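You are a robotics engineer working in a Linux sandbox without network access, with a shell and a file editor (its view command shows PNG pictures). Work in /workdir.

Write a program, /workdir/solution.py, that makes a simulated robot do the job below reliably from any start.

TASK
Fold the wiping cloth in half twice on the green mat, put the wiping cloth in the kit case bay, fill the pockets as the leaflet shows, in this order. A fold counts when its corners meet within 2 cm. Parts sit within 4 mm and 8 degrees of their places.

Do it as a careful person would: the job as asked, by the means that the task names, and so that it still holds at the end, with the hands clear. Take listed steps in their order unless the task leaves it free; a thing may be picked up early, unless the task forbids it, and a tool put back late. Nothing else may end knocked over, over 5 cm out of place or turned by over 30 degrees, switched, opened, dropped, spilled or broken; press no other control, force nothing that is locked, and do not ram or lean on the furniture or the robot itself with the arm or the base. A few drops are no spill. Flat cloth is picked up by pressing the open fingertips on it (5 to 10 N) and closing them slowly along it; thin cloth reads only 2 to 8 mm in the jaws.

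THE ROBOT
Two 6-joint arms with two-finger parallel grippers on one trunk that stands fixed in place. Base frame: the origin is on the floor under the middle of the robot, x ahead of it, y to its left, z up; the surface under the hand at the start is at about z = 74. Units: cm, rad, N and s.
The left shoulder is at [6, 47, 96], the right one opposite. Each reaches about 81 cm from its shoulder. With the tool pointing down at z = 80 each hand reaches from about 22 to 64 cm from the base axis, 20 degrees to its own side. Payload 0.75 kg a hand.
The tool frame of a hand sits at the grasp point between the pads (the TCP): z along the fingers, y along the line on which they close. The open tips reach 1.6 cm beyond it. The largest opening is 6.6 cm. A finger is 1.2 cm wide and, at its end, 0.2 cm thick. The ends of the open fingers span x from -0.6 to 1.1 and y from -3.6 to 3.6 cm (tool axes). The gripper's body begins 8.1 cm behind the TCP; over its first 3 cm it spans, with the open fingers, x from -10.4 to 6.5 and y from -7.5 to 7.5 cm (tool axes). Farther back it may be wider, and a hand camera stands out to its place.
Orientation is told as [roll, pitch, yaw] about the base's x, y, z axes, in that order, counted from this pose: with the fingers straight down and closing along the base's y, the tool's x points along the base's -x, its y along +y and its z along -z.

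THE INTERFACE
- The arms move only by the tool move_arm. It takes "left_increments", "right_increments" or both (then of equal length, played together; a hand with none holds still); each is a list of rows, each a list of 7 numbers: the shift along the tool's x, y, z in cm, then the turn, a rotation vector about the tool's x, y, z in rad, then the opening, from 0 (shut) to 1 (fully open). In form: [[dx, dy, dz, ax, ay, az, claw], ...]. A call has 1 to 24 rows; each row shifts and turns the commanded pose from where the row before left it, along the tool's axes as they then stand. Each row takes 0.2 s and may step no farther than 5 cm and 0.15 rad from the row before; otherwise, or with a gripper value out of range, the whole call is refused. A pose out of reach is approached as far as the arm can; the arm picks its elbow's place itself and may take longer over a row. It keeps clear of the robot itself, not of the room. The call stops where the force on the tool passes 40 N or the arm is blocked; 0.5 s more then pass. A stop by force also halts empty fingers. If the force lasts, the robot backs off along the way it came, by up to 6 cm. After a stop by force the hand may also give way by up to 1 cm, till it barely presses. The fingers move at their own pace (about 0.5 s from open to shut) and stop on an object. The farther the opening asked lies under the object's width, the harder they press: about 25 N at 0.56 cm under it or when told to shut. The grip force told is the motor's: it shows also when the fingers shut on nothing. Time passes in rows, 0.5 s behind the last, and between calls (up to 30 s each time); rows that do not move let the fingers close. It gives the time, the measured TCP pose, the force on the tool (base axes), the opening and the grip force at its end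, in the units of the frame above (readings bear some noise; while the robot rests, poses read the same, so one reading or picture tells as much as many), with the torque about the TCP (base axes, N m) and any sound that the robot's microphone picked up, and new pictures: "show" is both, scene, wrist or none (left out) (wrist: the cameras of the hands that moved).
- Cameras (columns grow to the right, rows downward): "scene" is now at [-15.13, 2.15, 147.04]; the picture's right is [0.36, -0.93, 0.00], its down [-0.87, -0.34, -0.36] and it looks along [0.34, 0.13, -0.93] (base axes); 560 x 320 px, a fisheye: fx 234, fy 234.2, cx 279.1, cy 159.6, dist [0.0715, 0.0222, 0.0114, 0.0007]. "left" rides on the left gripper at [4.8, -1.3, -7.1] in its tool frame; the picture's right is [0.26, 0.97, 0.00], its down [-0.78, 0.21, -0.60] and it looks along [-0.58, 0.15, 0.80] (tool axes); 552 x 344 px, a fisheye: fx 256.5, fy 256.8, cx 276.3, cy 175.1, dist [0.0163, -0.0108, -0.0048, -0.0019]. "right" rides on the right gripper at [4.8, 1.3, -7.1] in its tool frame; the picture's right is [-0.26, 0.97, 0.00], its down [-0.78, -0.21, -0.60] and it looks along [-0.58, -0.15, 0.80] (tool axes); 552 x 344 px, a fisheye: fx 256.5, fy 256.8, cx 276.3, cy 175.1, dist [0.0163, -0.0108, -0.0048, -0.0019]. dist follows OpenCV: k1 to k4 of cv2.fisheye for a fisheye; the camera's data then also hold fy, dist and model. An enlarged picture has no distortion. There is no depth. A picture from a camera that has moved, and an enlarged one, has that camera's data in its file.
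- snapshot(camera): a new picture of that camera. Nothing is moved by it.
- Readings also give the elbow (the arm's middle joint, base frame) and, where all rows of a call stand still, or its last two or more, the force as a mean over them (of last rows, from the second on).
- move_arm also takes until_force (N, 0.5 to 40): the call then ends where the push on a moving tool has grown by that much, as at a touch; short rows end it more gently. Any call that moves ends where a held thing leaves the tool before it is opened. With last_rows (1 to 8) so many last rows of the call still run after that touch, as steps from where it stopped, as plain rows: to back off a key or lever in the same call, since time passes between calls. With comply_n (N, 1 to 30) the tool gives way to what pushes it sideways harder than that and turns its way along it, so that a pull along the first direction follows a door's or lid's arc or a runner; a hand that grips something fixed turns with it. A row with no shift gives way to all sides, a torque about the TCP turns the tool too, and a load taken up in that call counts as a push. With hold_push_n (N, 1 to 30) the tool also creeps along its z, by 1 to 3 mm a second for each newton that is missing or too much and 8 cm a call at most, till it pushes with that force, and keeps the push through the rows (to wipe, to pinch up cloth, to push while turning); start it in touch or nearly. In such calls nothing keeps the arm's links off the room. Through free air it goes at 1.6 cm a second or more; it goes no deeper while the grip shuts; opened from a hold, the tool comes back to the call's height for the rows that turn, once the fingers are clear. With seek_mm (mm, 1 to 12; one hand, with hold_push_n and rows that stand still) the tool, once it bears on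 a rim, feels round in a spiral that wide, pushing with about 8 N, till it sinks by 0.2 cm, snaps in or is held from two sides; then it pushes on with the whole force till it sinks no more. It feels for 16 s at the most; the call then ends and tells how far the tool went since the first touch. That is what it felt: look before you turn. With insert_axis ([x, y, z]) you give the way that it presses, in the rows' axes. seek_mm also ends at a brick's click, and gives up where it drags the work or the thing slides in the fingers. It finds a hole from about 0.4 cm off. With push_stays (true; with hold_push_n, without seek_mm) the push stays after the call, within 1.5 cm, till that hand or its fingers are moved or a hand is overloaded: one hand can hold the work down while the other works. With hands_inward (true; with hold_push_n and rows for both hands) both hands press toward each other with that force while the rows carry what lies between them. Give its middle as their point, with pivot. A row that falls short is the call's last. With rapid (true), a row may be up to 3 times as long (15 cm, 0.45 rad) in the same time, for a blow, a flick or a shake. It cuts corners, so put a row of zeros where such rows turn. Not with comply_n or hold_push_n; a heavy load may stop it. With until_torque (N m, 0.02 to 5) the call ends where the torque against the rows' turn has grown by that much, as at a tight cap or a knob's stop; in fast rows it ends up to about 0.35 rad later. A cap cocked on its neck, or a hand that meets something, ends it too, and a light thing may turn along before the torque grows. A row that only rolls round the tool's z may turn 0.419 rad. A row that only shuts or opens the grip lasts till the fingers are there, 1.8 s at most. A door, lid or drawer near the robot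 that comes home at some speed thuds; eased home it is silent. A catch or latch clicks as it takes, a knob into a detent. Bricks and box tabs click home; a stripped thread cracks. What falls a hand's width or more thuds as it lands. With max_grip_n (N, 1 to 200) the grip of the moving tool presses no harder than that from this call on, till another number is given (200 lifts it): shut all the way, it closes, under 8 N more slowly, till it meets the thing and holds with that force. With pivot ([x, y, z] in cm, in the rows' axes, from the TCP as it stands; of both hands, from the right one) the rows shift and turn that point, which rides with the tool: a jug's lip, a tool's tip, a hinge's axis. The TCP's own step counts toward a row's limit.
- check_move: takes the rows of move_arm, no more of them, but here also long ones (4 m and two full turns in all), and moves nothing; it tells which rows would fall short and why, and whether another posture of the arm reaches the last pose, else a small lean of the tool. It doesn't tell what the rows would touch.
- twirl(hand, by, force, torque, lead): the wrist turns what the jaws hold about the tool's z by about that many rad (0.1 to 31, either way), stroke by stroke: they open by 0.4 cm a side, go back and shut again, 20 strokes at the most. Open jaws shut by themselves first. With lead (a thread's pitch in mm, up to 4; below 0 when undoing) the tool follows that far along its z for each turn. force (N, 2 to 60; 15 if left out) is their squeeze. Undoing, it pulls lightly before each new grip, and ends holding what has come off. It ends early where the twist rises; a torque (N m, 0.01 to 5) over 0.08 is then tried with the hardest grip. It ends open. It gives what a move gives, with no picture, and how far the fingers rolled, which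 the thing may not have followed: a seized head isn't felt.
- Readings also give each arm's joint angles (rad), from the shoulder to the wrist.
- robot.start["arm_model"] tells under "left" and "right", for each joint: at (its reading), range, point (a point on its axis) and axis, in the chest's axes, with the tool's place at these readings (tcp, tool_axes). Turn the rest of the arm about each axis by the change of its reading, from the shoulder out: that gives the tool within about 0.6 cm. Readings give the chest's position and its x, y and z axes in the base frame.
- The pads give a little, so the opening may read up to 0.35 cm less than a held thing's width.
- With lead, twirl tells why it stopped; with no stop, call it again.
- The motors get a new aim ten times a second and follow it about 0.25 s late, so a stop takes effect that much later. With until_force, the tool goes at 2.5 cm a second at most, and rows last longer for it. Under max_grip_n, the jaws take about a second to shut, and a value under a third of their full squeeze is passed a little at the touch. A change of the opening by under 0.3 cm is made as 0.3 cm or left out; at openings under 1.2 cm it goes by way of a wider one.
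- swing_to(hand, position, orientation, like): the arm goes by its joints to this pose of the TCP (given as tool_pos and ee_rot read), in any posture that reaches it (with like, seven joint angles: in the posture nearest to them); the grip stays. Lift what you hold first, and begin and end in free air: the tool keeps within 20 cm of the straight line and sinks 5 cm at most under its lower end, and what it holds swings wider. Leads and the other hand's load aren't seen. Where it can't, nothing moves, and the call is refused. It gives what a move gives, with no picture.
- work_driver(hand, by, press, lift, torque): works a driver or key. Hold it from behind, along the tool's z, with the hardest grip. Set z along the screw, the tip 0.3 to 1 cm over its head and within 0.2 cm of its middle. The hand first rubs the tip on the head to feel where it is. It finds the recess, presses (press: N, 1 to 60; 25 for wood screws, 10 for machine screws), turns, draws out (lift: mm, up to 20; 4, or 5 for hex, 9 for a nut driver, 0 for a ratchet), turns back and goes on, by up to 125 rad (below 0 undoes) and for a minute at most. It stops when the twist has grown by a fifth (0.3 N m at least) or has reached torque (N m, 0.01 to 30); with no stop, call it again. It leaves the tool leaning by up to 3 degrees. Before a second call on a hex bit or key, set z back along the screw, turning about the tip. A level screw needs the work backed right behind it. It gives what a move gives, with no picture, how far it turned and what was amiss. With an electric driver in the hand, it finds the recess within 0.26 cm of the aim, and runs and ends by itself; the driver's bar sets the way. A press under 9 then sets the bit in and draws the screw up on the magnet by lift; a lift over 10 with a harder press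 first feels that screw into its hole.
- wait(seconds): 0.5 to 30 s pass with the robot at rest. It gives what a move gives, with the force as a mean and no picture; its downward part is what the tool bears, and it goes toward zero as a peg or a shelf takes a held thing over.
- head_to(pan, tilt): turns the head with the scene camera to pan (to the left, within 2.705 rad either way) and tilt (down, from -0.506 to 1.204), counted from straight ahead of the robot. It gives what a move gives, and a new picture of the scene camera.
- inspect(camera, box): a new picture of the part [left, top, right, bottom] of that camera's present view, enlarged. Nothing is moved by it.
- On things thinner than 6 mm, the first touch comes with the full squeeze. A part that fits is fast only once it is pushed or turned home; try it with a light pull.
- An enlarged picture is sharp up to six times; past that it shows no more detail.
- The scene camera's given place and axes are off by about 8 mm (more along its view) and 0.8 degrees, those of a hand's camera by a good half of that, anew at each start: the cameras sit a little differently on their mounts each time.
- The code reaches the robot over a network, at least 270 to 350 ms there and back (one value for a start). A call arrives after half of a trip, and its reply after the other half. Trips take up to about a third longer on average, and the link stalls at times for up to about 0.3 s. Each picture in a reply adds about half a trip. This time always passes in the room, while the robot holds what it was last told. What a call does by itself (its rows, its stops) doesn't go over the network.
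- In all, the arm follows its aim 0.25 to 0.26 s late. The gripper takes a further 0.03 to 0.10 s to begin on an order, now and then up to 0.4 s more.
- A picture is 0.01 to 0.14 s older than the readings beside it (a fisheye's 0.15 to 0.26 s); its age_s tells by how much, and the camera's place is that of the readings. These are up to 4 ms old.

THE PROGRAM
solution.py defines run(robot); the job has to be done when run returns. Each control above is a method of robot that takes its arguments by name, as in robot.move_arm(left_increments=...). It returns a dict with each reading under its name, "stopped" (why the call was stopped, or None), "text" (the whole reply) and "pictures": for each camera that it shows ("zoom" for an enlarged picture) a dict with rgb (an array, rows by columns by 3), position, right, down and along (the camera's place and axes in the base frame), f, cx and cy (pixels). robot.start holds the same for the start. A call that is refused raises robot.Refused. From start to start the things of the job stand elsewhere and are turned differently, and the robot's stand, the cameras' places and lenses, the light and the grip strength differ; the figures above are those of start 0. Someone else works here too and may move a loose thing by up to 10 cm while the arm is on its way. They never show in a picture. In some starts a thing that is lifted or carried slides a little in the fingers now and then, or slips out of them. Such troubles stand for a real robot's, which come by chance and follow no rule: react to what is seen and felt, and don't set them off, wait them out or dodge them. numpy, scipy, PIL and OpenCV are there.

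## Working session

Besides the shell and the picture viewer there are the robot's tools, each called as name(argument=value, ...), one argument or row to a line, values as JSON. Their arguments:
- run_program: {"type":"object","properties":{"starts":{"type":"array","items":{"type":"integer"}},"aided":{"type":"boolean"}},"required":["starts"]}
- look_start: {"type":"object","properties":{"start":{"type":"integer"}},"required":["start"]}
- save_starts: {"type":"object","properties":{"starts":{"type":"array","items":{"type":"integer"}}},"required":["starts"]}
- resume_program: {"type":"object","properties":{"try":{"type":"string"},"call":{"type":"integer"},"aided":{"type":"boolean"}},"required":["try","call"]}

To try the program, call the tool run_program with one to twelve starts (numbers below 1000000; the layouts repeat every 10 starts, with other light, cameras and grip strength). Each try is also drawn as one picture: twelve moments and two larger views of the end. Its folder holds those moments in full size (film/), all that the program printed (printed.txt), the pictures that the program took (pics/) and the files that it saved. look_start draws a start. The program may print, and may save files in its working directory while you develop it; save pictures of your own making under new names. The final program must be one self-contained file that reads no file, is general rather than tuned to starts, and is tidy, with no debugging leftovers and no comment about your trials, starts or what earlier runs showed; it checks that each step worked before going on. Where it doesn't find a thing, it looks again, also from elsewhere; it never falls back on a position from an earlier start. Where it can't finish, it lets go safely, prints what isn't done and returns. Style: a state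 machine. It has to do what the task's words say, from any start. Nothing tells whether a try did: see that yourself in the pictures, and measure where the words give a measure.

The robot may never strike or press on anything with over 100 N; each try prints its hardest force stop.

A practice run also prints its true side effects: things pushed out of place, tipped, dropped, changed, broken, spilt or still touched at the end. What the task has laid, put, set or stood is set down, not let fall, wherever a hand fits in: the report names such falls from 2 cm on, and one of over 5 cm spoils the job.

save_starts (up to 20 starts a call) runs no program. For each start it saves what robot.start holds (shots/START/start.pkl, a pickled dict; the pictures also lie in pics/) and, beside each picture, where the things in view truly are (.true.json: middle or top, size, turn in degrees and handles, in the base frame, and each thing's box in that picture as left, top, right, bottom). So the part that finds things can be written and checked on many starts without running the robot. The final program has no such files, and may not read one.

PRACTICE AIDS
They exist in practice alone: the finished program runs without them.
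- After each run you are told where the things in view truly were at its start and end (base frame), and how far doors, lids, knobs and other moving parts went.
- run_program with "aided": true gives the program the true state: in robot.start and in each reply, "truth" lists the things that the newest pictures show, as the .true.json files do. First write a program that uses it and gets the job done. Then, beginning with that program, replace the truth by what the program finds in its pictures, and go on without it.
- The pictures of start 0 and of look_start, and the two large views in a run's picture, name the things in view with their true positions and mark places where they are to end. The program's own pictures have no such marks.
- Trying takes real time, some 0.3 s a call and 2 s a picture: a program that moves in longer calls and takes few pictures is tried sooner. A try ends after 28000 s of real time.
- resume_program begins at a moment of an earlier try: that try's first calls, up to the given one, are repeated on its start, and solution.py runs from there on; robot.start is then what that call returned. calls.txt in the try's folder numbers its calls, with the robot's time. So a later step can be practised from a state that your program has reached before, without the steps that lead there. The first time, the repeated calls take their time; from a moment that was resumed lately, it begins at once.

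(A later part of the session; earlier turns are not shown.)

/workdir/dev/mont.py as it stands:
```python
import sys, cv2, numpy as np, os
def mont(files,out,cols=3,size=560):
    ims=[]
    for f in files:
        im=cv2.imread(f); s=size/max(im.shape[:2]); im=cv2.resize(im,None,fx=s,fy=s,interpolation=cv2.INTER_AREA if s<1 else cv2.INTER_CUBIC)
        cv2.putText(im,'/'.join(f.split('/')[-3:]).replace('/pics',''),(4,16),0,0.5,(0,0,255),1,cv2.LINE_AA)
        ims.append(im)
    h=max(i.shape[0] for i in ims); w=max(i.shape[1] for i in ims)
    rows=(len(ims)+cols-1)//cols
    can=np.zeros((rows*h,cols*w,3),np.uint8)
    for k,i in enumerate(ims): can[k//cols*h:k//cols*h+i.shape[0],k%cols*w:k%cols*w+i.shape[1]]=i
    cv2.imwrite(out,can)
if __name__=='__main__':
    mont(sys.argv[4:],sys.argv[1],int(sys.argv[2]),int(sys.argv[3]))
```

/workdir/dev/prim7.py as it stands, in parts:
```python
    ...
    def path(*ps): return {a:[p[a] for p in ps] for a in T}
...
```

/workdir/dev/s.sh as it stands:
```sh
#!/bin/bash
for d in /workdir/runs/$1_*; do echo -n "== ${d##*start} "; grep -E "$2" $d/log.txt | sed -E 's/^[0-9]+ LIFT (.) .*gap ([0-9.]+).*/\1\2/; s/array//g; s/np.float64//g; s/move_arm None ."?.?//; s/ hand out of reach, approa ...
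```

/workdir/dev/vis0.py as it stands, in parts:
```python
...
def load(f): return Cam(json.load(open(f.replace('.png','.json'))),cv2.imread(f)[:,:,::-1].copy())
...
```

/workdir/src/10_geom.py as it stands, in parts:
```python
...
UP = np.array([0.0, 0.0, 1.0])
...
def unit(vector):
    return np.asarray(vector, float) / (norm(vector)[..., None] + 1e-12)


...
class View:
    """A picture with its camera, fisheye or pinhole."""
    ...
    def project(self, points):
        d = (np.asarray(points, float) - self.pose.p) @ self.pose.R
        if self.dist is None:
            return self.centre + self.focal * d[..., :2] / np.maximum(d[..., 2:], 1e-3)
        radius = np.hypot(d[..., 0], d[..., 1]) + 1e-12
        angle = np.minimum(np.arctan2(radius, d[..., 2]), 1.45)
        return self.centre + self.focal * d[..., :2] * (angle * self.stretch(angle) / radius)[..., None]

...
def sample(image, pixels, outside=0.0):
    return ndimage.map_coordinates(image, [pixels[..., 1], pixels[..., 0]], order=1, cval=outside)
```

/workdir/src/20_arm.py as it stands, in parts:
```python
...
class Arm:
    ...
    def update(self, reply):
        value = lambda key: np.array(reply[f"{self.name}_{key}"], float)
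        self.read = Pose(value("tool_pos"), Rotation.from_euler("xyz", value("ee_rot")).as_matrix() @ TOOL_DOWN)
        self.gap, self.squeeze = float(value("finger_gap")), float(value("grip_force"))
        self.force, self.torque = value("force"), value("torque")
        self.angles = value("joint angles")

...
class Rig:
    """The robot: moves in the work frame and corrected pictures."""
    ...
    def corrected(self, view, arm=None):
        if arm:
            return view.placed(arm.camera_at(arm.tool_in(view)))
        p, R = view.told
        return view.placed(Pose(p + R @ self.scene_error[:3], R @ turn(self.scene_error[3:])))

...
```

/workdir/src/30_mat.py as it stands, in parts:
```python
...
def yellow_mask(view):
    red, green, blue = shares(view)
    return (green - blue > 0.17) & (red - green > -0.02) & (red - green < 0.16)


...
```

run_program(
  starts=[801,812,823,834,847,858,869,870,885,896,921,972],
  aided=true,
)

```text
start 801: the program ran to its end; ended at 191 s after 96 calls; force stops 0; side effects: none; picture: runs/022_start801/film.png
truly, at the start (base frame, cm): wiping cloth middle [48.6, -0.1, 74.1], its own corners [[30.6, 15.3, 74.1], [33.2, -16.9, 74.1], [65.5, -14.9, 74.1], [62.9, 17.3, 74.1]], 100% lying open; green mat top [48.5, 0.0, 74.0], turned -90.0 degrees; kit case bay top [41.4, -34.6, 74.4], turned -110.0 degrees; kit case middle [46.9, -36.6, 76.0], turned -110.0 degrees; air duster can middle [58.2, 45.7, 78.8], turned 67.0 degrees; swab tube middle [27.6, 26.1, 78.2], turned 11.0 degrees; solvent bottle middle [38.5, 38.1, 78.2], turned -166.0 degrees; grease stick middle [49.1, 36.4, 77.7], turned -159.0 degrees; wipes box middle [48.0, 29.0, 76.9], turned 17.0 degrees; ferrule cleaner middle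 [68.4, 27.1, 78.0], turned -70.0 degrees; eye loupe middle [55.3, 38.1, 76.5], turned -148.0 degrees; dust cap pot middle [63.0, 27.1, 76.5], turned -57.0 degrees
truly, at the end (base frame, cm): wiping cloth middle [41.7, -31.0, 75.6], its own corners [[54.4, -22.9, 75.6], [44.6, -22.0, 74.1], [49.5, -30.8, 74.5], [44.1, -45.4, 74.5]], 40% lying open; green mat top [48.5, 0.0, 74.0], turned -90.0 degrees; kit case bay top [41.3, -34.6, 74.4], turned -110.0 degrees; kit case middle [46.8, -36.7, 76.0], turned -110.0 degrees; swab tube middle [27.6, 26.1, 78.2], turned 11.0 degrees; solvent bottle middle [38.5, 38.1, 78.2], turned -166.0 degrees; grease stick middle [49.1, 36.4, 77.7], turned -159.0 degrees; wipes box middle [48.0, 29.0, 76.9], turned 17.0 degrees; ferrule cleaner middle [68.4, 27.1, 78.0], turned -70.0 degrees; eye loupe middle [55.3, 38.1, 76.5], turned -148.0 degrees; dust cap pot middle [63.0, 27.1, 76.5], turned -57.0 degrees; black coax jumper middle [34.1, -59.0, 74.3]; black coax plug middle [42.7, -56.6, 74.7], turned 86.0 degrees; black coax plug middle [42.7, -61.4, 74.7], turned 85.0 degrees; yellow coax plug middle [50.3, -56.6, 74.7], turned -93.0 degrees; yellow coax plug middle [50.3, -61.4, 74.7], turned -91.0 degrees

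start 812: the program ran to its end; ended at 197 s after 95 calls; force stops 0; side effects: none; picture: runs/022_start812/film.png
truly, at the start (base frame, cm): wiping cloth middle [46.5, 2.5, 74.1], its own corners [[28.0, 17.2, 74.1], [31.8, -14.9, 74.1], [63.9, -11.7, 74.1], [60.1, 20.4, 74.1]], 100% lying open; green mat top [48.5, 0.0, 74.0], turned -90.0 degrees; kit case bay top [45.9, -32.8, 74.4], turned -87.0 degrees; kit case middle [51.8, -32.4, 76.0], turned -87.0 degrees; air duster can middle [33.8, 42.9, 78.8], turned 108.0 degrees; swab tube middle [44.9, 26.8, 78.2], turned 20.0 degrees; solvent bottle middle [50.8, 31.5, 78.2], turned 27.0 degrees; grease stick middle [67.7, 42.3, 77.7], turned 81.0 degrees; wipes box middle [47.7, 41.3, 76.9], turned -134.0 degrees; ferrule cleaner middle [68.7, 27.5, 78.0], turned 110.0 degrees; eye loupe middle [54.2, 44.1, 76.5], turned -32.0 degrees; dust cap pot middle [31.2, 31.9, 76.5], turned -146.0 degrees
truly, at the end (base frame, cm): wiping cloth middle [45.9, -38.3, 76.3], its own corners [[49.7, -22.7, 74.1], [50.6, -33.5, 74.1], [49.7, -37.9, 77.8], [53.8, -38.5, 74.5]], 25% lying open; green mat top [48.5, 0.0, 74.0], turned -90.0 degrees; kit case bay top [51.6, -50.7, 74.4], turned -63.0 degrees; kit case middle [56.9, -48.0, 76.0], turned -63.0 degrees; air duster can middle [33.8, 42.9, 78.8], turned 108.0 degrees; swab tube middle [44.9, 26.8, 78.2], turned 20.0 degrees; solvent bottle middle [50.8, 31.5, 78.2], turned 27.0 degrees; grease stick middle [67.7, 42.3, 77.7], turned 81.0 degrees; wipes box middle [47.7, 41.3, 76.9], turned -134.0 degrees; ferrule cleaner middle [68.7, 27.5, 78.0], turned 110.0 degrees; dust cap pot middle [31.2, 31.9, 76.5], turned -146.0 degrees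; black coax jumper middle [34.4, -59.6, 74.3]; black coax plug middle [42.6, -61.2, 74.7], turned -116.0 degrees; black coax plug middle [42.4, -63.0, 74.7], turned 80.0 degrees; yellow coax plug middle [54.4, -66.4, 74.7], turned 105.0 degrees; aerial board middle [40.0, -85.0, 76.1], turned -90.0 degrees

start 823: the program ran to its end; ended at 177 s after 88 calls; force stops 0; side effects: none; picture: runs/022_start823/film.png
truly, at the start (base frame, cm): wiping cloth middle [39.8, 6.1, 74.1], its own corners [[24.3, 23.9, 74.1], [22.4, -8.4, 74.1], [54.5, -10.9, 74.1], [56.5, 21.3, 74.1]], 100% lying open; green mat top [43.5, 5.0, 74.0], turned -90.0 degrees; kit case bay top [40.2, -36.2, 74.4], turned -89.0 degrees; kit case middle [46.1, -36.2, 76.0], turned -89.0 degrees; air duster can middle [51.9, 37.9, 78.8], turned -20.0 degrees; swab tube middle [30.0, 34.2, 78.2], turned 108.0 degrees; solvent bottle middle [65.4, 30.3, 78.2], turned 106.0 degrees; grease stick middle [59.5, 32.1, 77.7], turned -95.0 degrees; wipes box middle [35.9, 50.6, 76.9], turned -119.0 degrees; ferrule cleaner middle [23.8, 36.1, 78.0], turned 35.0 degrees; eye loupe middle [42.4, 40.3, 76.5], turned 45.0 degrees; dust cap pot middle [68.0, 43.3, 76.5], turned 7.0 degrees
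truly, at the end (base frame, cm): wiping cloth middle [40.0, -34.2, 75.6], its own corners [[45.7, -20.6, 76.4], [48.5, -27.4, 75.1], [48.0, -31.1, 74.9], [45.5, -44.5, 74.6]], 35% lying open; green mat top [43.5, 5.0, 74.0], turned -90.0 degrees; kit case bay top [40.0, -37.0, 74.4], turned -89.0 degrees; kit case middle [45.9, -36.8, 76.0], turned -89.0 degrees; air duster can middle [51.9, 37.9, 78.8], turned -20.0 degrees; swab tube middle [30.0, 34.2, 78.2], turned 108.0 degrees; solvent bottle middle [65.4, 30.3, 78.2], turned 106.0 degrees; grease stick middle [59.5, 32.1, 77.7], turned -95.0 degrees; wipes box middle [35.9, 50.6, 76.9], turned -119.0 degrees; ferrule cleaner middle [23.8, 36.1, 78.0], turned 35.0 degrees; eye loupe middle [42.4, 40.3, 76.5], turned 45.0 degrees; dust cap pot middle [68.0, 43.3, 76.5], turned 7.0 degrees; black coax jumper middle [29.1, -54.0, 74.3]; black coax plug middle [37.7, -56.4, 74.7], turned 85.0 degrees; black coax plug middle [37.7, -51.6, 74.7], turned 86.0 degrees; yellow coax plug middle [45.3, -56.4, 74.7], turned -91.0 degrees

start 834: the program ran to its end; ended at 207 s after 97 calls; force stops 1, the hardest at 40 N; side effects: none; picture: runs/022_start834/film.png
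truly, at the start (base frame, cm): wiping cloth middle [47.5, 5.6, 74.1], its own corners [[28.6, 19.7, 74.1], [33.4, -12.2, 74.1], [65.4, -8.0, 74.4], [60.6, 23.9, 74.1]], 100% lying open; green mat top [43.5, 5.0, 74.0], turned -90.0 degrees; kit case bay top [45.4, -33.8, 74.4], turned 98.0 degrees; kit case middle [39.5, -34.6, 76.0], turned 98.0 degrees; air duster can middle [30.9, 41.7, 78.8], turned 116.0 degrees; swab tube middle [68.8, 23.4, 78.2], turned -51.0 degrees; solvent bottle middle [59.4, 37.6, 78.2], turned 132.0 degrees; grease stick middle [23.5, 36.2, 77.7], turned 58.0 degrees; wipes box middle [29.0, 33.7, 76.9], turned -107.0 degrees; ferrule cleaner middle [35.6, 28.7, 78.0], turned -95.0 degrees; eye loupe middle [44.8, 30.7, 76.5], turned 34.0 degrees; dust cap pot middle [52.9, 41.4, 76.5], turned 78.0 degrees
truly, at the end (base frame, cm): wiping cloth middle [45.7, -38.8, 75.7], its own corners [[55.5, -34.1, 76.1], [54.4, -41.0, 75.4], [51.5, -44.3, 76.0], [53.4, -44.8, 75.0]], 27% lying open; green mat top [43.5, 5.0, 74.0], turned -90.0 degrees; kit case bay top [45.7, -34.5, 74.4], turned 97.0 degrees; kit case middle [39.8, -35.3, 76.0], turned 97.0 degrees; air duster can middle [30.9, 41.7, 78.8], turned 116.0 degrees; swab tube middle [68.8, 23.4, 78.2], turned -51.0 degrees; solvent bottle middle [59.4, 37.6, 78.2], turned 132.0 degrees; grease stick middle [23.5, 36.2, 77.7], turned 58.0 degrees; wipes box middle [29.0, 33.7, 76.9], turned -107.0 degrees; ferrule cleaner middle [35.6, 28.7, 78.0], turned -95.0 degrees; eye loupe middle [44.8, 30.7, 76.5], turned 34.0 degrees; dust cap pot middle [52.9, 41.4, 76.5], turned 78.0 degrees; black coax jumper middle [29.1, -54.0, 74.3]; black coax plug middle [37.7, -56.4, 74.7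], turned 85.0 degrees; black coax plug middle [37.7, -51.6, 74.7], turned 86.0 degrees; yellow coax plug middle [45.3, -56.4, 74.7], turned -91.0 degrees

start 847: the program ran to its end; ended at 175 s after 87 calls; force stops 0; side effects: none; picture: runs/022_start847/film.png
truly, at the start (base frame, cm): wiping cloth middle [43.6, 4.9, 74.1], its own corners [[25.6, 20.3, 74.1], [28.3, -11.9, 74.1], [60.5, -9.9, 74.1], [57.9, 22.3, 74.1]], 100% lying open; green mat top [43.5, 5.0, 74.0], turned -90.0 degrees; kit case bay top [32.6, -28.9, 74.4], turned -83.0 degrees; kit case middle [38.4, -28.1, 76.0], turned -83.0 degrees; air duster can middle [67.7, 31.7, 78.8], turned 178.0 degrees; swab tube middle [55.0, 39.2, 78.2], turned 94.0 degrees; solvent bottle middle [62.0, 41.6, 78.2], turned -97.0 degrees; grease stick middle [45.6, 43.5, 77.7], turned -135.0 degrees; wipes box middle [23.9, 32.2, 76.9], turned 119.0 degrees; ferrule cleaner middle [22.7, 38.9, 78.0], turned 66.0 degrees; eye loupe middle [36.2, 40.8, 76.5], turned 111.0 degrees; dust cap pot middle [40.4, 29.4, 76.5], turned 153.0 degrees
truly, at the end (base frame, cm): wiping cloth middle [40.0, 11.5, 75.1], its own corners [[42.6, 15.1, 74.1], [40.2, 13.3, 74.1], [42.8, -2.7, 74.1], [44.2, -1.0, 74.1]], 32% lying open; green mat top [43.5, 5.0, 74.0], turned -90.0 degrees; kit case bay top [32.5, -29.6, 74.4], turned -82.0 degrees; kit case middle [38.3, -28.8, 76.0], turned -82.0 degrees; air duster can middle [67.7, 31.7, 78.8], turned 178.0 degrees; swab tube middle [55.0, 39.2, 78.2], turned 94.0 degrees; solvent bottle middle [62.0, 41.6, 78.2], turned -97.0 degrees; grease stick middle [45.6, 43.5, 77.7], turned -135.0 degrees; wipes box middle [23.9, 32.2, 76.9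], turned 119.0 degrees; ferrule cleaner middle [22.7, 38.9, 78.0], turned 66.0 degrees; eye loupe middle [36.2, 40.8, 76.5], turned 111.0 degrees; dust cap pot middle [40.4, 29.4, 76.5], turned 153.0 degrees; black coax jumper middle [29.1, -54.0, 74.3]; black coax plug middle [37.7, -56.4, 74.7], turned 85.0 degrees; black coax plug middle [37.7, -51.6, 74.7], turned 86.0 degrees; yellow coax plug middle [45.3, -56.4, 74.7], turned -91.0 degrees

start 858: the program ran to its end; ended at 187 s after 95 calls; force stops 0; side effects: none; picture: runs/022_start858/film.png
truly, at the start (base frame, cm): wiping cloth middle [48.6, -0.1, 74.1], its own corners [[30.6, 15.3, 74.1], [33.2, -16.9, 74.1], [65.5, -14.9, 74.1], [62.9, 17.3, 74.1]], 100% lying open; green mat top [48.5, 0.0, 74.0], turned -90.0 degrees; kit case bay top [41.8, -32.9, 74.4], turned -96.0 degrees; kit case middle [47.6, -33.5, 76.0], turned -96.0 degrees; air duster can middle [44.8, 29.6, 78.8], turned 157.0 degrees; swab tube middle [57.2, 37.9, 78.2], turned 38.0 degrees; solvent bottle middle [71.9, 23.8, 78.2], turned -29.0 degrees; grease stick middle [65.0, 27.0, 77.7], turned -102.0 degrees; wipes box middle [45.1, 46.9, 76.9], turned 16.0 degrees; ferrule cleaner middle [29.2, 33.0, 78.0], turned -178.0 degrees; eye loupe middle [36.5, 38.9, 76.5], turned -155.0 degrees; dust cap pot middle [30.0, 27.2, 76.5], turned 41.0 degrees
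truly, at the end (base frame, cm): wiping cloth middle [40.9, -37.4, 75.5], its own corners [[52.2, -22.7, 75.5], [47.6, -34.2, 74.5], [46.4, -39.8, 74.5], [46.1, -40.9, 74.5]], 27% lying open; green mat top [48.5, 0.0, 74.0], turned -90.0 degrees; kit case bay top [41.4, -34.0, 74.4], turned -95.0 degrees; kit case middle [47.3, -34.5, 76.0], turned -95.0 degrees; air duster can middle [44.8, 29.6, 78.8], turned 157.0 degrees; swab tube middle [57.2, 37.9, 78.2], turned 38.0 degrees; solvent bottle middle [71.9, 23.8, 78.2], turned -29.0 degrees; grease stick middle [65.0, 27.0, 77.7], turned -102.0 degrees; wipes box middle [45.1, 46.9, 76.9], turned 16.0 degrees; ferrule cleaner middle [29.2, 33.0, 78.0], turned -178.0 degrees; eye loupe middle [36.5, 38.9, 76.5], turned -155.0 degrees; dust cap pot middle [30.0, 27.2, 76.5], turned 41.0 degrees; black coax jumper middle [34.1, -59.0, 74.3]; black coax plug middle [42.7, -56.6, 74.7], turned 86.0 degrees; black coax plug middle [42.7, -61.4, 74.7], turned 85.0 degrees; yellow coax plug middle [50.3, -56.6, 74.7], turned -93.0 degrees

start 869: the program ran to its end; ended at 170 s after 88 calls; force stops 0; side effects: none; picture: runs/022_start869/film.png
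truly, at the start (base frame, cm): wiping cloth middle [44.6, -0.9, 74.1], its own corners [[30.2, 17.8, 74.1], [26.3, -14.3, 74.1], [58.3, -18.8, 74.1], [62.2, 13.3, 74.1]], 100% lying open; green mat top [48.5, 0.0, 74.0], turned -90.0 degrees; kit case bay top [42.6, -38.0, 74.4], turned -76.0 degrees; kit case middle [48.4, -36.5, 76.0], turned -76.0 degrees; air duster can middle [40.0, 27.9, 78.8], turned 179.0 degrees; swab tube middle [34.0, 39.7, 78.2], turned -139.0 degrees; solvent bottle middle [31.2, 33.3, 78.2], turned 16.0 degrees; grease stick middle [50.8, 37.9, 77.7], turned -91.0 degrees; wipes box middle [58.6, 46.1, 76.9], turned -178.0 degrees; ferrule cleaner middle [54.2, 30.2, 78.0], turned -49.0 degrees; eye loupe middle [75.5, 21.2, 76.5], turned -29.0 degrees; dust cap pot middle [40.5, 35.8, 76.5], turned -48.0 degrees
truly, at the end (base frame, cm): wiping cloth middle [41.4, -35.2, 75.9], its own corners [[51.9, -21.1, 77.1], [30.8, -24.1, 74.1], [42.7, -31.4, 74.5], [52.7, -40.8, 74.5]], 48% lying open; green mat top [48.5, 0.0, 74.0], turned -90.0 degrees; kit case bay top [42.8, -38.7, 74.4], turned -75.0 degrees; kit case middle [48.5, -37.2, 76.0], turned -75.0 degrees; air duster can middle [40.0, 27.9, 78.8], turned 179.0 degrees; swab tube middle [34.0, 39.7, 78.2], turned -139.0 degrees; solvent bottle middle [31.2, 33.3, 78.2], turned 16.0 degrees; grease stick middle [50.8, 37.9, 77.7], turned -91.0 degrees; ferrule cleaner middle [54.2, 30.2, 78.0], turned -49.0 degrees; eye loupe middle [75.5, 21.2, 76.5], turned -29.0 degrees; dust cap pot middle [40.5, 35.8, 76.5], turned -48.0 degrees; black coax jumper middle [34.1, -59.0, 74.3]; black coax plug middle [42.7, -56.6, 74.7], turned 86.0 degrees; black coax plug middle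 [42.7, -61.4, 74.7], turned 85.0 degrees; yellow coax plug middle [50.3, -56.6, 74.7], turned -93.0 degrees; yellow coax plug middle [50.3, -61.4, 74.7], turned -91.0 degrees

start 870: the program ran to its end; ended at 215 s after 96 calls; force stops 0; side effects: none; picture: runs/022_start870/film.png
truly, at the start (base frame, cm): wiping cloth middle [48.6, 9.9, 74.1], its own corners [[30.6, 25.3, 74.1], [33.3, -6.9, 74.1], [65.5, -4.9, 74.1], [62.9, 27.3, 74.1]], 100% lying open; green mat top [48.5, 10.0, 74.0], turned -90.0 degrees; kit case bay top [52.5, -25.8, 74.4], turned 86.0 degrees; kit case middle [46.6, -25.3, 76.0], turned 86.0 degrees; air duster can middle [72.6, 31.2, 78.8], turned -16.0 degrees; swab tube middle [32.3, 37.9, 78.2], turned -21.0 degrees; solvent bottle middle [58.7, 54.7, 78.2], turned -72.0 degrees; grease stick middle [49.1, 57.6, 77.7], turned 135.0 degrees; wipes box middle [37.7, 56.0, 76.9], turned -66.0 degrees; ferrule cleaner middle [59.5, 42.1, 78.0], turned 2.0 degrees; eye loupe middle [31.7, 58.3, 76.5], turned 137.0 degrees; dust cap pot middle [51.2, 33.6, 76.5], turned 147.0 degrees
truly, at the end (base frame, cm): wiping cloth middle [53.7, -28.2, 75.5], its own corners [[54.7, -33.1, 74.7], [53.3, -29.4, 74.5], [52.5, -26.6, 75.3], [60.4, -35.5, 74.5]], 26% lying open; green mat top [48.5, 10.0, 74.0], turned -90.0 degrees; kit case bay top [51.4, -30.4, 74.4], turned 79.0 degrees; kit case middle [45.6, -29.3, 76.0], turned 79.0 degrees; air duster can middle [72.6, 31.2, 78.8], turned -16.0 degrees; swab tube middle [32.3, 37.9, 78.2], turned -21.0 degrees; solvent bottle middle [58.7, 54.7, 78.2], turned -72.0 degrees; grease stick middle [49.1, 57.6, 77.7], turned 135.0 degrees; wipes box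 middle [37.7, 56.0, 76.9], turned -66.0 degrees; ferrule cleaner middle [59.5, 42.1, 78.0], turned 2.0 degrees; eye loupe middle [31.7, 58.3, 76.5], turned 137.0 degrees; dust cap pot middle [51.2, 33.6, 76.5], turned 147.0 degrees; black coax jumper middle [34.1, -49.0, 74.3]; black coax plug middle [42.7, -51.4, 74.7], turned 85.0 degrees; black coax plug middle [42.7, -46.6, 74.7], turned 86.0 degrees; aerial board middle [40.0, -75.0, 76.1], turned -90.0 degrees

start 885: the program ran to its end; ended at 190 s after 95 calls; force stops 0; side effects: none; picture: runs/022_start885/film.png
truly, at the start (base frame, cm): wiping cloth middle [51.0, 3.8, 74.1], its own corners [[34.1, 20.3, 74.1], [34.7, -12.0, 74.1], [67.0, -12.1, 74.1], [66.5, 20.2, 74.1]], 100% lying open; green mat top [48.5, 0.0, 74.0], turned -90.0 degrees; kit case bay top [45.5, -30.7, 74.4], turned -175.0 degrees; kit case middle [46.0, -36.6, 76.0], turned -175.0 degrees; air duster can middle [63.5, 35.5, 78.8], turned 47.0 degrees; swab tube middle [46.2, 27.2, 78.2], turned -122.0 degrees; solvent bottle middle [68.9, 28.1, 78.2], turned 156.0 degrees; grease stick middle [70.5, 36.6, 77.7], turned -84.0 degrees; wipes box middle [50.7, 36.4, 76.9], turned 174.0 degrees; ferrule cleaner middle [32.8, 40.3, 78.0], turned -67.0 degrees; eye loupe middle [73.7, 21.3, 76.5], turned -116.0 degrees; dust cap pot middle [35.2, 29.7, 76.5], turned 148.0 degrees
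truly, at the end (base frame, cm): wiping cloth middle [40.3, 9.8, 75.3], its own corners [[53.4, 12.2, 74.1], [41.6, 12.5, 74.1], [41.0, -1.5, 74.1], [47.1, 0.5, 74.1]], 30% lying open; green mat top [48.5, 0.0, 74.0], turned -90.0 degrees; kit case bay top [45.4, -31.1, 74.4], turned -175.0 degrees; kit case middle [46.0, -37.0, 76.0], turned -175.0 degrees; air duster can middle [63.5, 35.5, 78.8], turned 47.0 degrees; swab tube middle [46.2, 27.2, 78.2], turned -122.0 degrees; solvent bottle middle [68.9, 28.1, 78.2], turned 156.0 degrees; grease stick middle [70.5, 36.6, 77.7], turned -84.0 degrees; wipes box middle [50.7, 36.4, 76.9], turned 174.0 degrees; ferrule cleaner middle [32.8, 40.3, 78.0], turned -67.0 degrees; eye loupe middle [73.7, 21.3, 76.5], turned -116.0 degrees; dust cap pot middle [35.2, 29.7, 76.5], turned 148.0 degrees; black coax jumper middle [34.1, -59.0, 74.3]; black coax plug middle [42.7, -56.6, 74.7], turned 86.0 degrees; black coax plug middle [42.7, -61.4, 74.7], turned 85.0 degrees; yellow coax plug middle [50.3, -56.6, 74.7], turned -93.0 degrees

start 896: the program ran to its end; ended at 187 s after 88 calls; force stops 1, the hardest at 40 N; side effects: none; picture: runs/022_start896/film.png
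truly, at the start (base frame, cm): wiping cloth middle [43.2, 8.7, 74.1], its own corners [[24.7, 23.4, 74.1], [28.5, -8.7, 74.1], [60.6, -5.5, 74.1], [56.8, 26.6, 74.1]], 100% lying open; green mat top [43.5, 5.0, 74.0], turned -90.0 degrees; kit case bay top [38.0, -32.7, 74.4], turned -91.0 degrees; kit case middle [43.9, -32.9, 76.0], turned -91.0 degrees; air duster can middle [29.5, 54.3, 78.8], turned -9.0 degrees; swab tube middle [46.2, 38.1, 78.2], turned -157.0 degrees; solvent bottle middle [63.3, 42.7, 78.2], turned -18.0 degrees; grease stick middle [50.5, 29.3, 77.7], turned -138.0 degrees; wipes box middle [54.2, 36.0, 76.9], turned -44.0 degrees; ferrule cleaner middle [27.6, 42.9, 78.0], turned -79.0 degrees; eye loupe middle [36.3, 33.0, 76.5], turned 168.0 degrees; dust cap pot middle [27.9, 32.9, 76.5], turned 120.0 degrees
truly, at the end (base frame, cm): wiping cloth middle [38.5, -31.5, 75.4], its own corners [[47.7, -25.8, 75.3], [42.4, -44.3, 75.3], [40.6, -43.7, 74.5], [47.9, -29.0, 77.8]], 31% lying open; green mat top [43.5, 5.0, 74.0], turned -90.0 degrees; kit case bay top [37.8, -33.1, 74.4], turned -91.0 degrees; kit case middle [43.7, -33.2, 76.0], turned -91.0 degrees; air duster can middle [29.5, 54.3, 78.8], turned -9.0 degrees; swab tube middle [46.2, 38.1, 78.2], turned -157.0 degrees; solvent bottle middle [63.3, 42.7, 78.2], turned -18.0 degrees; grease stick middle [50.5, 29.3, 77.7], turned -138.0 degrees; wipes box middle [54.2, 36.0, 76.9], turned -44.0 degrees; ferrule cleaner middle [27.6, 42.9, 78.0], turned -79.0 degrees; eye loupe middle [36.3, 33.0, 76.5], turned 168.0 degrees; dust cap pot middle [27.9, 32.9, 76.5], turned 120.0 degrees; black coax jumper middle [29.1, -54.0, 74.3]; black coax plug middle [37.7, -56.4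, 74.7], turned 85.0 degrees; black coax plug middle [37.7, -51.6, 74.7], turned 86.0 degrees; yellow coax plug middle [45.3, -56.4, 74.7], turned -91.0 degrees

start 921: the program ran to its end; ended at 129 s after 66 calls; force stops 0; side effects: kit cloth is still touched; picture: runs/022_start921/film.png
truly, at the start (base frame, cm): wiping cloth middle [48.6, -0.1, 74.1], its own corners [[30.6, 15.3, 74.1], [33.2, -16.9, 74.1], [65.5, -14.9, 74.1], [62.9, 17.3, 74.1]], 100% lying open; green mat top [48.5, 0.0, 74.0], turned -90.0 degrees; kit case bay top [41.4, -34.6, 74.4], turned -110.0 degrees; kit case middle [46.9, -36.6, 76.0], turned -110.0 degrees; air duster can middle [58.2, 45.7, 78.8], turned 67.0 degrees; swab tube middle [27.6, 26.1, 78.2], turned 11.0 degrees; solvent bottle middle [38.5, 38.1, 78.2], turned -166.0 degrees; grease stick middle [49.1, 36.4, 77.7], turned -159.0 degrees; wipes box middle [48.0, 29.0, 76.9], turned 17.0 degrees; ferrule cleaner middle [68.4, 27.1, 78.0], turned -70.0 degrees; eye loupe middle [55.3, 38.1, 76.5], turned -148.0 degrees; dust cap pot middle [63.0, 27.1, 76.5], turned -57.0 degrees
truly, at the end (base frame, cm): wiping cloth middle [42.0, 1.3, 75.0], its own corners [[58.6, -5.6, 74.1], [26.7, -5.5, 74.1], [26.1, -5.4, 74.3], [57.8, -5.9, 74.3]], 46% lying open; green mat top [48.5, 0.0, 74.0], turned -90.0 degrees; kit case bay top [41.4, -34.6, 74.4], turned -110.0 degrees; kit case middle [46.9, -36.6, 76.0], turned -110.0 degrees; air duster can middle [58.2, 45.7, 78.8], turned 67.0 degrees; swab tube middle [27.6, 26.1, 78.2], turned 11.0 degrees; solvent bottle middle [38.5, 38.1, 78.2], turned -166.0 degrees; grease stick middle [49.1, 36.4, 77.7], turned -159.0 degrees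; wipes box middle [48.0, 29.0, 76.9], turned 17.0 degrees; ferrule cleaner middle [68.4, 27.1, 78.0], turned -70.0 degrees; eye loupe middle [55.3, 38.1, 76.5], turned -148.0 degrees; dust cap pot middle [63.0, 27.1, 76.5], turned -57.0 degrees; leaflet middle [80.2, -20.1, 87.3], turned -96.0 degrees

start 972: the program ran to its end; ended at 197 s after 95 calls; force stops 0; side effects: none; picture: runs/022_start972/film.png
truly, at the start (base frame, cm): wiping cloth middle [46.5, 2.5, 74.1], its own corners [[28.0, 17.2, 74.1], [31.8, -14.9, 74.1], [63.9, -11.7, 74.1], [60.1, 20.4, 74.1]], 100% lying open; green mat top [48.5, 0.0, 74.0], turned -90.0 degrees; kit case bay top [45.9, -32.8, 74.4], turned -87.0 degrees; kit case middle [51.8, -32.4, 76.0], turned -87.0 degrees; air duster can middle [33.8, 42.9, 78.8], turned 108.0 degrees; swab tube middle [44.9, 26.8, 78.2], turned 20.0 degrees; solvent bottle middle [50.8, 31.5, 78.2], turned 27.0 degrees; grease stick middle [67.7, 42.3, 77.7], turned 81.0 degrees; wipes box middle [47.7, 41.3, 76.9], turned -134.0 degrees; ferrule cleaner middle [68.7, 27.5, 78.0], turned 110.0 degrees; eye loupe middle [54.2, 44.1, 76.5], turned -32.0 degrees; dust cap pot middle [31.2, 31.9, 76.5], turned -146.0 degrees
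truly, at the end (base frame, cm): wiping cloth middle [44.5, -37.1, 75.0], its own corners [[54.0, -43.5, 74.5], [53.1, -42.6, 74.6], [52.3, -42.1, 74.5], [53.0, -44.3, 74.5]], 27% lying open; green mat top [48.5, 0.0, 74.0], turned -90.0 degrees; kit case bay top [45.8, -33.3, 74.4], turned -86.0 degrees; kit case middle [51.7, -32.9, 76.0], turned -86.0 degrees; air duster can middle [33.8, 42.9, 78.8], turned 108.0 degrees; swab tube middle [44.9, 26.8, 78.2], turned 20.0 degrees; solvent bottle middle [50.8, 31.5, 78.2], turned 27.0 degrees; grease stick middle [67.7, 42.3, 77.7], turned 81.0 degrees; wipes box middle [47.7, 41.3, 76.9], turned -134.0 degrees; ferrule cleaner middle [68.7, 27.5, 78.0], turned 110.0 degrees; dust cap pot middle [31.2, 31.9, 76.5], turned -146.0 degrees; black coax jumper middle [34.1, -59.0, 74.3]; black coax plug middle [42.7, -56.6, 74.7], turned 86.0 degrees; black coax plug middle [42.7, -61.4, 74.7], turned 85.0 degrees; yellow coax plug middle [50.3, -56.6, 74.7], turned -93.0 degrees; yellow coax plug middle [50.3, -61.4, 74.7], turned -91.0 degrees
```

```bash
cd /workdir; dev/s.sh 022 'VAR|MISS|LIFT|HANG2|!!' 150; python3 - <<'E'
import pickle
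for r in ('812','870'):
    L=pickle.load(open('/workdir/runs/022_start%s/log.pkl'%r,'rb')); last=None
    for e in L:
        for t in e['r'].get('truth') or []:
            if t['name']=='kit case' and (t['centre'],t.get('yaw_deg'))!=last: last=(t['centre'],t.get('yaw_deg')); print(r,e['n'],{k:v for k,v in t.items() if k not in('box',)})
E
python3 dev/mont.py view/m.png 6 330 $(for s in 801 812 823 834 847 858 869 870 885 896 972; do ls runs/022_start$s/pics/*zoom.png | tail -6 | head -1; done)
```

```text
== 801 VAR A 0|l0.29|r0.21|MISS1 [ 0.2 -0.3] [ 0.2 -0.1]|MISS1 [-0.4 -0.3] [-0.3 0. ]|r0.13|l0.29|HANG2 pairs [17.8 7.4 10.3 10. ] diag [14.9 15.6]|MISS2 [[6.8, 3.8], [-5.9, 3.8], [-0.7, -1.2], [-0.1, -6.3]] pairs [12.2 7.2 12.7 5.1] diag [ 9. 11.6]|r0.23|MISS3 [[3.4, 9.1], [-6.2, 6.6], [1.4, -0.0], [1.4, -15.6]] pairs [24.8 10.1 10. 15.6] diag [ 9.4 23.4] 0.4 79.4|
== 812 VAR B 0|l0.28|r0.23|MISS1 [ 0. -0.3] [ 0. -0.3]|MISS1 [-0.4 -0.2] [-0.6 0.3]|r0.23|l0.21|HANG2 pairs [23.3 20. 10.6 4. ] diag [25.8 19. ]|MISS2 [[4.9, 14.3], [-2.4, 5.5], [-3.6, -11.1], [1.0, -8.6]] pairs [23.2 16.6 11.4 5.2] diag [26.8 14.5]|r0.35|MISS3 [[-0.5, 10.5], [-0.4, -0.3], [-1.6, -4.7], [2.5, -5.5]] pairs [16.3 5.8 10.8 5.3] diag [15.6 5.9] 0.25 81.5|
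== 823 VAR C 0|l0.28|r0.22|MISS1 [ 0. -1.6] [ 0. -1.4]|MISS1 [-1.7 -0.2] [-1.8 0. ]|r0.12|l0.19|HANG2 pairs [15.6 6.2 9.9 15.7] diag [14.9 16.5]|MISS2 [[7.4, 6.1], [0.0, 1.8], [-8.5, -1.2], [1.1, -6.7]] pairs [14.3 9. 8.6 11.1] diag [17.5 8.6]|r0.22|MISS3 [[-1.2, 10.3], [1.6, 3.5], [1.1, -0.2], [-1.4, -13.6]] pairs [24. 3.7 7.5 13.6] diag [10.9 17.4] 0.35 79.0|
== 834 VAR F 0|l0.26|r0.26|MISS1 [ 0.1 -0.8] [ 0.2 -0.6]|MISS1 [-0.9 -0.2] [-1.3 0. ]| !! 64 move_arm stopped in row 8 (left hand): the held thing left the tool; the commanded pose is now the measured one []|r0.23|l0.26|HANG2 pairs [6. 5.8 7.5 2.3] diag [7.6 6.2]|MISS2 [[3.7, 1.4], [-1.2, 3.4], [-2.0, -3.0], [-0.3, -2.0]] pairs [5.3 6.8 5.7 2. ] diag [7.2 5.9]| !! 84 move_arm stopped in row 6 (right hand): the force on the tool passed its limit at 40 N (the readings are from after the stop); the commanded po|r0.4|MISS3 [[2.7, 6.6], [0.7, -0.0], [-2.6, -2.9], [-0.8, -3.7]] pairs [11. 4.4 7. 2.2] diag [11. 3.9] 0.27 78.6|
== 847 VAR A 1|l0.23|r0.23|MISS1 [ 0.1 -0.6] [ 0.3 -0.5]|MISS1 [-0.7 -0.2] [-1. -0.4]|r0.21|l0.23|HANG2 pairs [19.6 15.1 4. 7.2] diag [17.1 19.1]|MISS2 [[-0.7, 9.1], [-2.8, 7.0], [1.2, -9.0], [2.4, -7.2]] pairs [16.6 16.5 3. 2.2] diag [18.2 15.1]|r0.0|MISS3 [[1.4, 8.8], [-1.3, 7.4], [-0.9, -8.8], [0.8, -7.3]] pairs [16.2 16.2 3. 2.2] diag [17.8 14.8] 0.32 77.6|
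== 858 VAR B 1|l0.23|r0.19|MISS1 [ 0. -0.9] [ 0. -0.9]|MISS1 [-1. -0.1] [-1.1 -0.2]|r0.34|l0.23|HANG2 pairs [22.6 12.7 9.3 5.2] diag [19.9 16.9]|MISS2 [[4.3, 14.4], [-3.6, 3.7], [-0.8, -8.8], [0.1, -9.3]] pairs [24.1 12.8 13.3 1. ] diag [23.8 13.5]|r0.34|MISS3 [[2.9, 12.1], [-0.5, 0.2], [-1.1, -5.5], [-1.3, -6.7]] pairs [19.2 5.7 12.4 1.1] diag [18.1 6.9] 0.27 78.3|
== 869 VAR C 1|l0.31|r0.28|MISS1 [ 1.7 -1.8] [ 1.5 -1.7]|MISS1 [-1.9 -1.7] [-2.5 -0.9]|r0.15|l0.19|HANG2 pairs [12.2 11. 6.5 3.4] diag [11.3 13.4]|MISS2 [[6.6, 0.3], [-6.0, 10.8], [-3.4, -3.4], [2.7, -7.7]] pairs [ 8.9 14.4 16.4 7.5] diag [10.7 20.4]|r0.19|MISS3 [[9.2, 6.1], [-12.0, 8.5], [-2.3, -1.5], [5.0, -13.1]] pairs [19.9 14. 21.5 13.7] diag [14.1 27.5] 0.48 80.0|
== 870 VAR F 1|l0.21|r0.21|MISS1 [ 0.5 -0.8] [0.7 0. ]|MISS1 [-0.7 -0.5] [-0.2 -0.7]|r0.35|l0.3|HANG2 pairs [4.7 0.4 4.1 5.4] diag [4.3 5.1]|MISS2 [[4.5, -2.0], [-2.3, 0.8], [-4.0, 0.4], [1.8, 0.8]] pairs [3.9 1.7 7.3 5.8] diag [8.8 4.1]|r0.37|MISS3 [[-0.4, -2.0], [-2.1, 1.6], [-3.1, 4.3], [5.5, -3.9]] pairs [ 6.2 3. 4. 11.9] diag [6.9 9.4] 0.26 78.2|
== 885 VAR A 0|l0.22|r0.22|MISS1 [ 0.5 -0.7] [ 0.2 -0.6]|MISS1 [-0.7 -0.5] [-1.4 0.4]|r0.18|l0.16|HANG2 pairs [17.7 18. 9.3 4.4] diag [20.3 17.4]|MISS2 [[6.7, 8.5], [-4.7, 6.9], [-3.9, -9.2], [1.8, -6.1]] pairs [15.4 16.1 11.5 6.5] diag [20.6 14.5]|r0.0|MISS3 [[8.1, 5.6], [-3.6, 6.9], [-5.4, -7.0], [0.9, -5.5]] pairs [13.3 14. 11.8 6.4] diag [18.5 13.2] 0.3 77.8|
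== 896 VAR B 0|l0.2|r0.2|MISS1 [ 0.3 -0.7] [ 0.9 -0.6]|MISS1 [-0.8 -0.4] [-1.3 -0.9]|r0.27|l0.23|HANG2 pairs [4.2 4.1 7.6 8.3] diag [11.1 4.5]|MISS2 [[4.5, 3.4], [-2.3, -1.8], [-3.9, -3.8], [1.6, 2.3]] pairs [3.1 2.5 8.6 8.1] diag [11. 5.7]| !! 75 move_arm stopped in row 5 (right hand): the force on the tool passed its limit at 40 N (the readings are from after the stop); the commanded po|r0.23|MISS3 [[2.7, 10.0], [-2.0, -8.7], [-3.8, -8.1], [3.0, 6.8]] pairs [ 4.1 2.1 19.2 16.7] diag [19.3 16.4] 0.31 79.4|
== 921 VAR C 0|l0.29|r0.21|MISS1 [ 0.2 -0.5] [ 0.1 -0.6]|MISS1 [-0.7 -0.2] [-0.7 0.1]| !! 65 move_arm stopped in row 5 (right hand): the held thing left the tool; the commanded pose is now the measured one []|r0.0|l0.21|
== 972 VAR F 1|l0.21|r0.21|MISS1 [ 0.3 -0.1] [0.2 0. ]|MISS1 [-0.2 -0.3] [-0.4 0.1]|r0.35|l0.17|HANG2 pairs [1.4 2.4 0.8 2.7] diag [3. 0.8]|MISS2 [[1.0, -0.4], [0.2, 0.2], [-0.7, 0.4], [-0.4, -0.0]] pairs [1.5 0.9 1. 0.7] diag [1.9 0.7]|r0.42|MISS3 [[0.9, -0.4], [0.0, 0.5], [-0.7, 1.1], [-0.2, -1.2]] pairs [1.3 0.9 1.3 2.3] diag [2.2 1.7] 0.27 77.2|
812 1 {'name': 'kit case', 'centre': [51.8, -32.4, 76.0], 'size': [25.6, 32.4, 4.0], 'yaw': -87.0, 'tilt': 0, 'foot_top_z': [74.0, 78.0]}
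812 86 {'name': 'kit case', 'centre': [51.8, -32.5, 76.0], 'size': [25.6, 32.4, 4.0], 'yaw': -87.0, 'tilt': 0, 'foot_top_z': [74.0, 78.0]}
812 87 {'name': 'kit case', 'centre': [53.5, -37.8, 76.0], 'size': [25.6, 32.4, 4.0], 'yaw': -77.0, 'tilt': 0, 'foot_top_z': [74.0, 78.0]}
812 89 {'name': 'kit case', 'centre': [57.1, -48.2, 76.0], 'size': [25.6, 32.4, 4.0], 'yaw': -63.0, 'tilt': 0, 'foot_top_z': [74.0, 78.0]}
812 91 {'name': 'kit case', 'centre': [56.9, -48.0, 76.0], 'size': [25.6, 32.4, 4.0], 'yaw': -63.0, 'tilt': 0, 'foot_top_z': [74.0, 78.0]}
870 1 {'name': 'kit case', 'centre': [46.6, -25.3, 76.0], 'size': [25.6, 32.4, 4.0], 'yaw': 86.0, 'tilt': 0, 'foot_top_z': [74.0, 78.0]}
870 87 {'name': 'kit case', 'centre': [46.6, -25.4, 76.0], 'size': [25.6, 32.4, 4.0], 'yaw': 86.0, 'tilt': 0, 'foot_top_z': [74.0, 78.0]}
870 88 {'name': 'kit case', 'centre': [45.6, -29.3, 76.0], 'size': [25.6, 32.4, 4.0], 'yaw': 79.0, 'tilt': 0, 'foot_top_z': [74.0, 78.0]}
```

View /workdir/view/m.png

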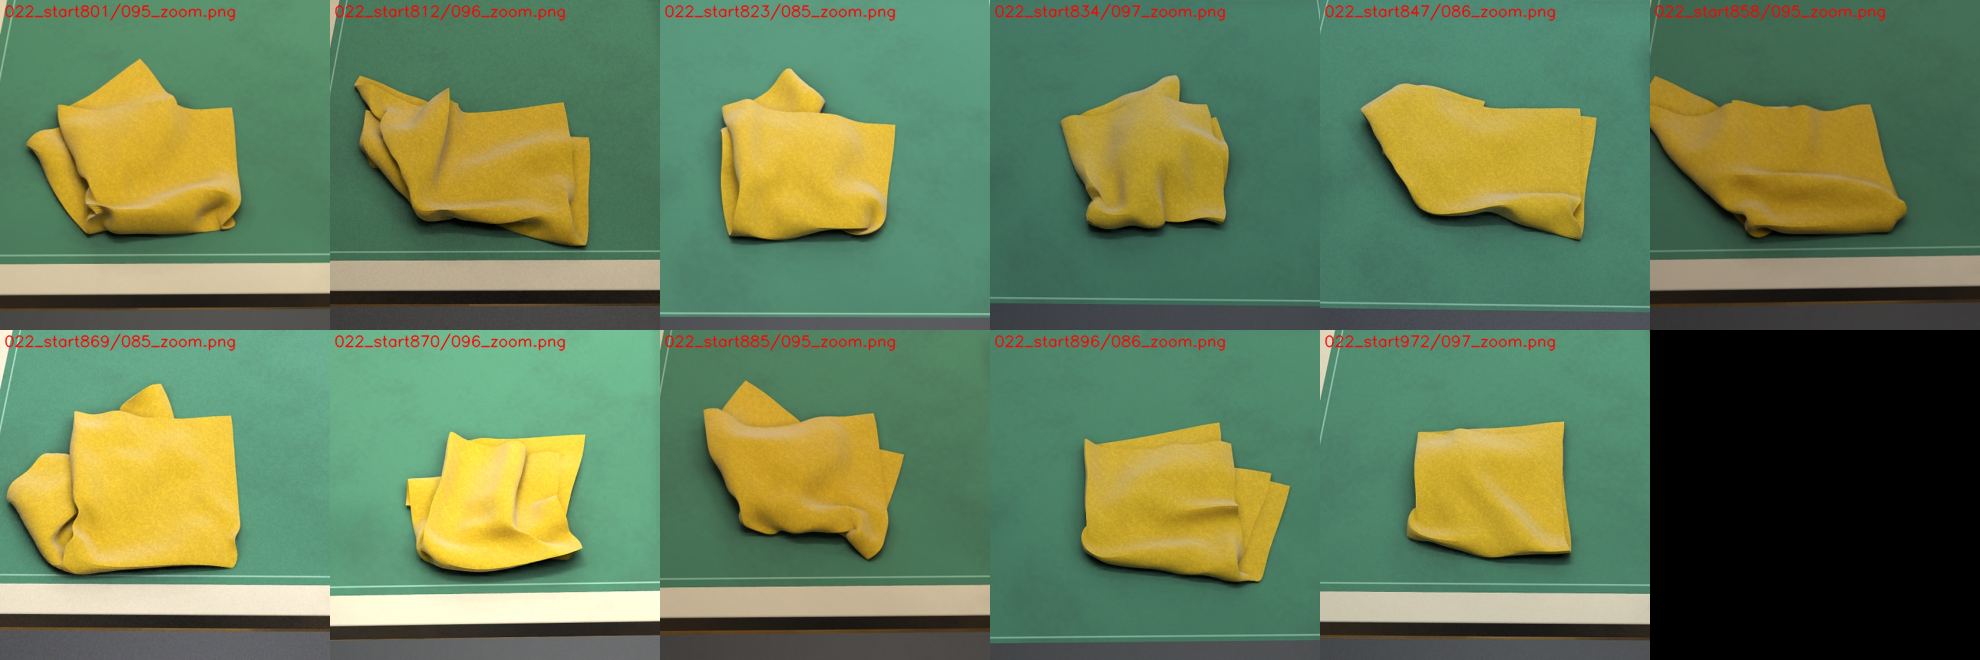

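```bash
cd /workdir; cat dev/off.py; cat > dev/load.py <<'E'
import pickle,json,glob,os,sys,cv2,numpy as np
G={}; exec(''.join(open(f).read() for f in sorted(glob.glob('/workdir/src/[1-8]*.py'))),G); globals().update(G)
np.set_printoptions(precision=2,suppress=True,linewidth=220)
class Run:
    def __init__(s,name):
        s.d='/workdir/runs/'+name+'/'; s.start=pickle.load(open(s.d+'start.pkl','rb')); s.log=pickle.load(open(s.d+'log.pkl','rb'))
        s.rig=Rig(s); s.mat,s.rig.scene_error,E=pickle.load(open(s.d+'cal.pkl','rb'))
        for a,(e,r) in zip(s.rig.arms,E): a.error,a.rise=e,r
        files=sorted(f for f in glob.glob(s.d+'pics/*.png') if not os.path.basename(f).startswith('000')); s.pics=[]
        for e in s.log:
            for c,p in e['pics'].items():
                if files: s.pics.append((e,c,p,files.pop(0)))
    def view(s,k):
        e,c,p,f=s.pics[k]; cam=e['kw'].get('camera',c); arm={a.name:a for a in s.rig.arms}.get(cam)
        return s.rig.corrected(View(dict(p,rgb=cv2.imread(f)[:,:,::-1])),arm)
    def truth(s,k): return {t['name']:t for t in s.pics[k][0]['r'].get('truth') or []}
    def zooms(s): return [k for k,p in enumerate(s.pics) if p[1]=='zoom']
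E
cat > /tmp/o.py <<'E'
exec(open('/workdir/dev/load.py').read())
for name in ('022_start801','022_start823','022_start869','022_start885','022_start870'):
    r=Run(name); k=r.zooms()[1]; v=r.view(k); C=np.array(r.truth(k)['wiping cloth']['own_corners']); m=yellow_mask(v).astype(float); print(name,r.pics[k][3][-12:])
    for i,nm in enumerate(('near 0>1','right 1>2','far 2>3','left 3>0')):
        a,b=C[i],C[(i+1)%4]; n=np.cross(unit(b-a),UP); s=np.arange(-3,3,.02); out=[]
        for t in np.linspace(.03,.97,13):
            y=sample(m,v.project(a+(b-a)*t+s[:,None]*n))>.5; out.append(s[y][-1] if y.any() else np.nan)
        print('  %-10s'%nm,np.array(out).round(1))
E
python3 /tmp/o.py
```

```text
"offline helpers"
import glob,json,pickle,sys,os,time
for f in sorted(glob.glob('/workdir/src/*.py')): exec(compile(open(f).read(),f,'exec'))
np.set_printoptions(precision=2,suppress=True,linewidth=200)
def pic(f):
    d=json.load(open(f.replace('.png','.json'))); d['rgb']=cv2.imread(f)[:,:,::-1].copy(); return d
def vw(f): return View(pic(f))
class Fake:
    def __init__(s,start): s.start=start
def fakerig(run):
    L=pickle.load(open(run+'/log.pkl','rb'))
    no=int(run.split('start')[-1])
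    st=pickle.load(open('/workdir/shots/%d/start.pkl'%(no%10),'rb'))
    return Rig(Fake(st)),L
def note(*a): print(*a)
022_start801 026_zoom.png
  near 0>1   [ 0.2 -0.1 -0.5 -0.9 -0.9 -0.8 -0.7 -0.6 -0.7 -0.6 -0.4  0.   0.1]
  right 1>2  [-0.1 -0.2 -0.3 -0.2 -0.   0.3  0.5  0.5  0.3 -0.  -0.1 -0.2 -0.2]
  far 2>3    [0.2 0.2 0.  0.  0.2 0.7 0.9 0.9 0.6 0.2 0.1 0.1 0. ]
  left 3>0   [ 0.3 -0.1 -0.4 -0.6 -0.6 -0.4 -0.3 -0.2 -0.3 -0.3 -0.2 -0.   0.2]
022_start823 026_zoom.png
  near 0>1   [ 0.9  0.7  0.3  0.  -0.   0.2  0.4  0.5  0.4  0.6  0.9  1.3  1.4]
  right 1>2  [-0.2 -0.3 -0.3 -0.   0.2  0.5  0.7  0.6  0.4  0.3  0.2  0.2 -0.2]
  far 2>3    [-0.9 -1.  -1.  -1.  -0.6 -0.2  0.1  0.1 -0.2 -0.5 -0.6 -0.6 -0.6]
  left 3>0   [-0.2 -0.4 -0.8 -1.  -0.9 -0.8 -0.6 -0.5 -0.5 -0.5 -0.5 -0.2  0.1]
022_start869 026_zoom.png
  near 0>1   [-0.5 -0.9 -1.3 -1.6 -1.7 -1.6 -1.5 -1.5 -1.6 -1.5 -1.2 -0.9 -0.8]
  right 1>2  [-0.1 -0.2 -0.4 -0.3 -0.1  0.1  0.4  0.4  0.2 -0.  -0.3 -0.3 -0.4]
  far 2>3    [0.9 0.9 0.7 0.7 0.9 1.2 1.6 1.5 1.2 1.  0.8 0.7 0.6]
  left 3>0   [ 0.1 -0.3 -0.5 -0.7 -0.6 -0.4 -0.4 -0.4 -0.4 -0.5 -0.3 -0.1  0.1]
022_start885 027_zoom.png
  near 0>1   [-0.7 -0.9 -1.4 -1.7 -1.7 -1.5 -1.4 -1.4 -1.4 -1.3 -1.  -0.7 -0.5]
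  right 1>2  [-0.  -0.1 -0.3 -0.2  0.   0.4  0.6  0.6  0.5  0.2  0.1  0.1  0.1]
  far 2>3    [0.9 0.7 0.6 0.7 0.9 1.3 1.5 1.6 1.2 1.  0.9 0.9 0.8]
  left 3>0   [-0.1 -0.4 -0.7 -0.8 -0.7 -0.5 -0.4 -0.4 -0.5 -0.4 -0.2  0.   0.2]
022_start870 028_zoom.png
  near 0>1   [ 0.1 -0.1 -0.5 -0.9 -0.9 -0.7 -0.6 -0.6 -0.6 -0.5 -0.2  0.2  0.3]
  right 1>2  [-0.1 -0.2 -0.3 -0.2  0.1  0.4  0.5  0.5  0.3  0.1  0.   0.  -0. ]
  far 2>3    [-0.1 -0.1 -0.2 -0.2  0.   0.4  0.7  0.7  0.4  0.2  0.   0.  -0.1]
  left 3>0   [-0.1 -0.4 -0.7 -0.9 -0.8 -0.6 -0.5 -0.5 -0.5 -0.5 -0.4 -0.1  0.1]
```

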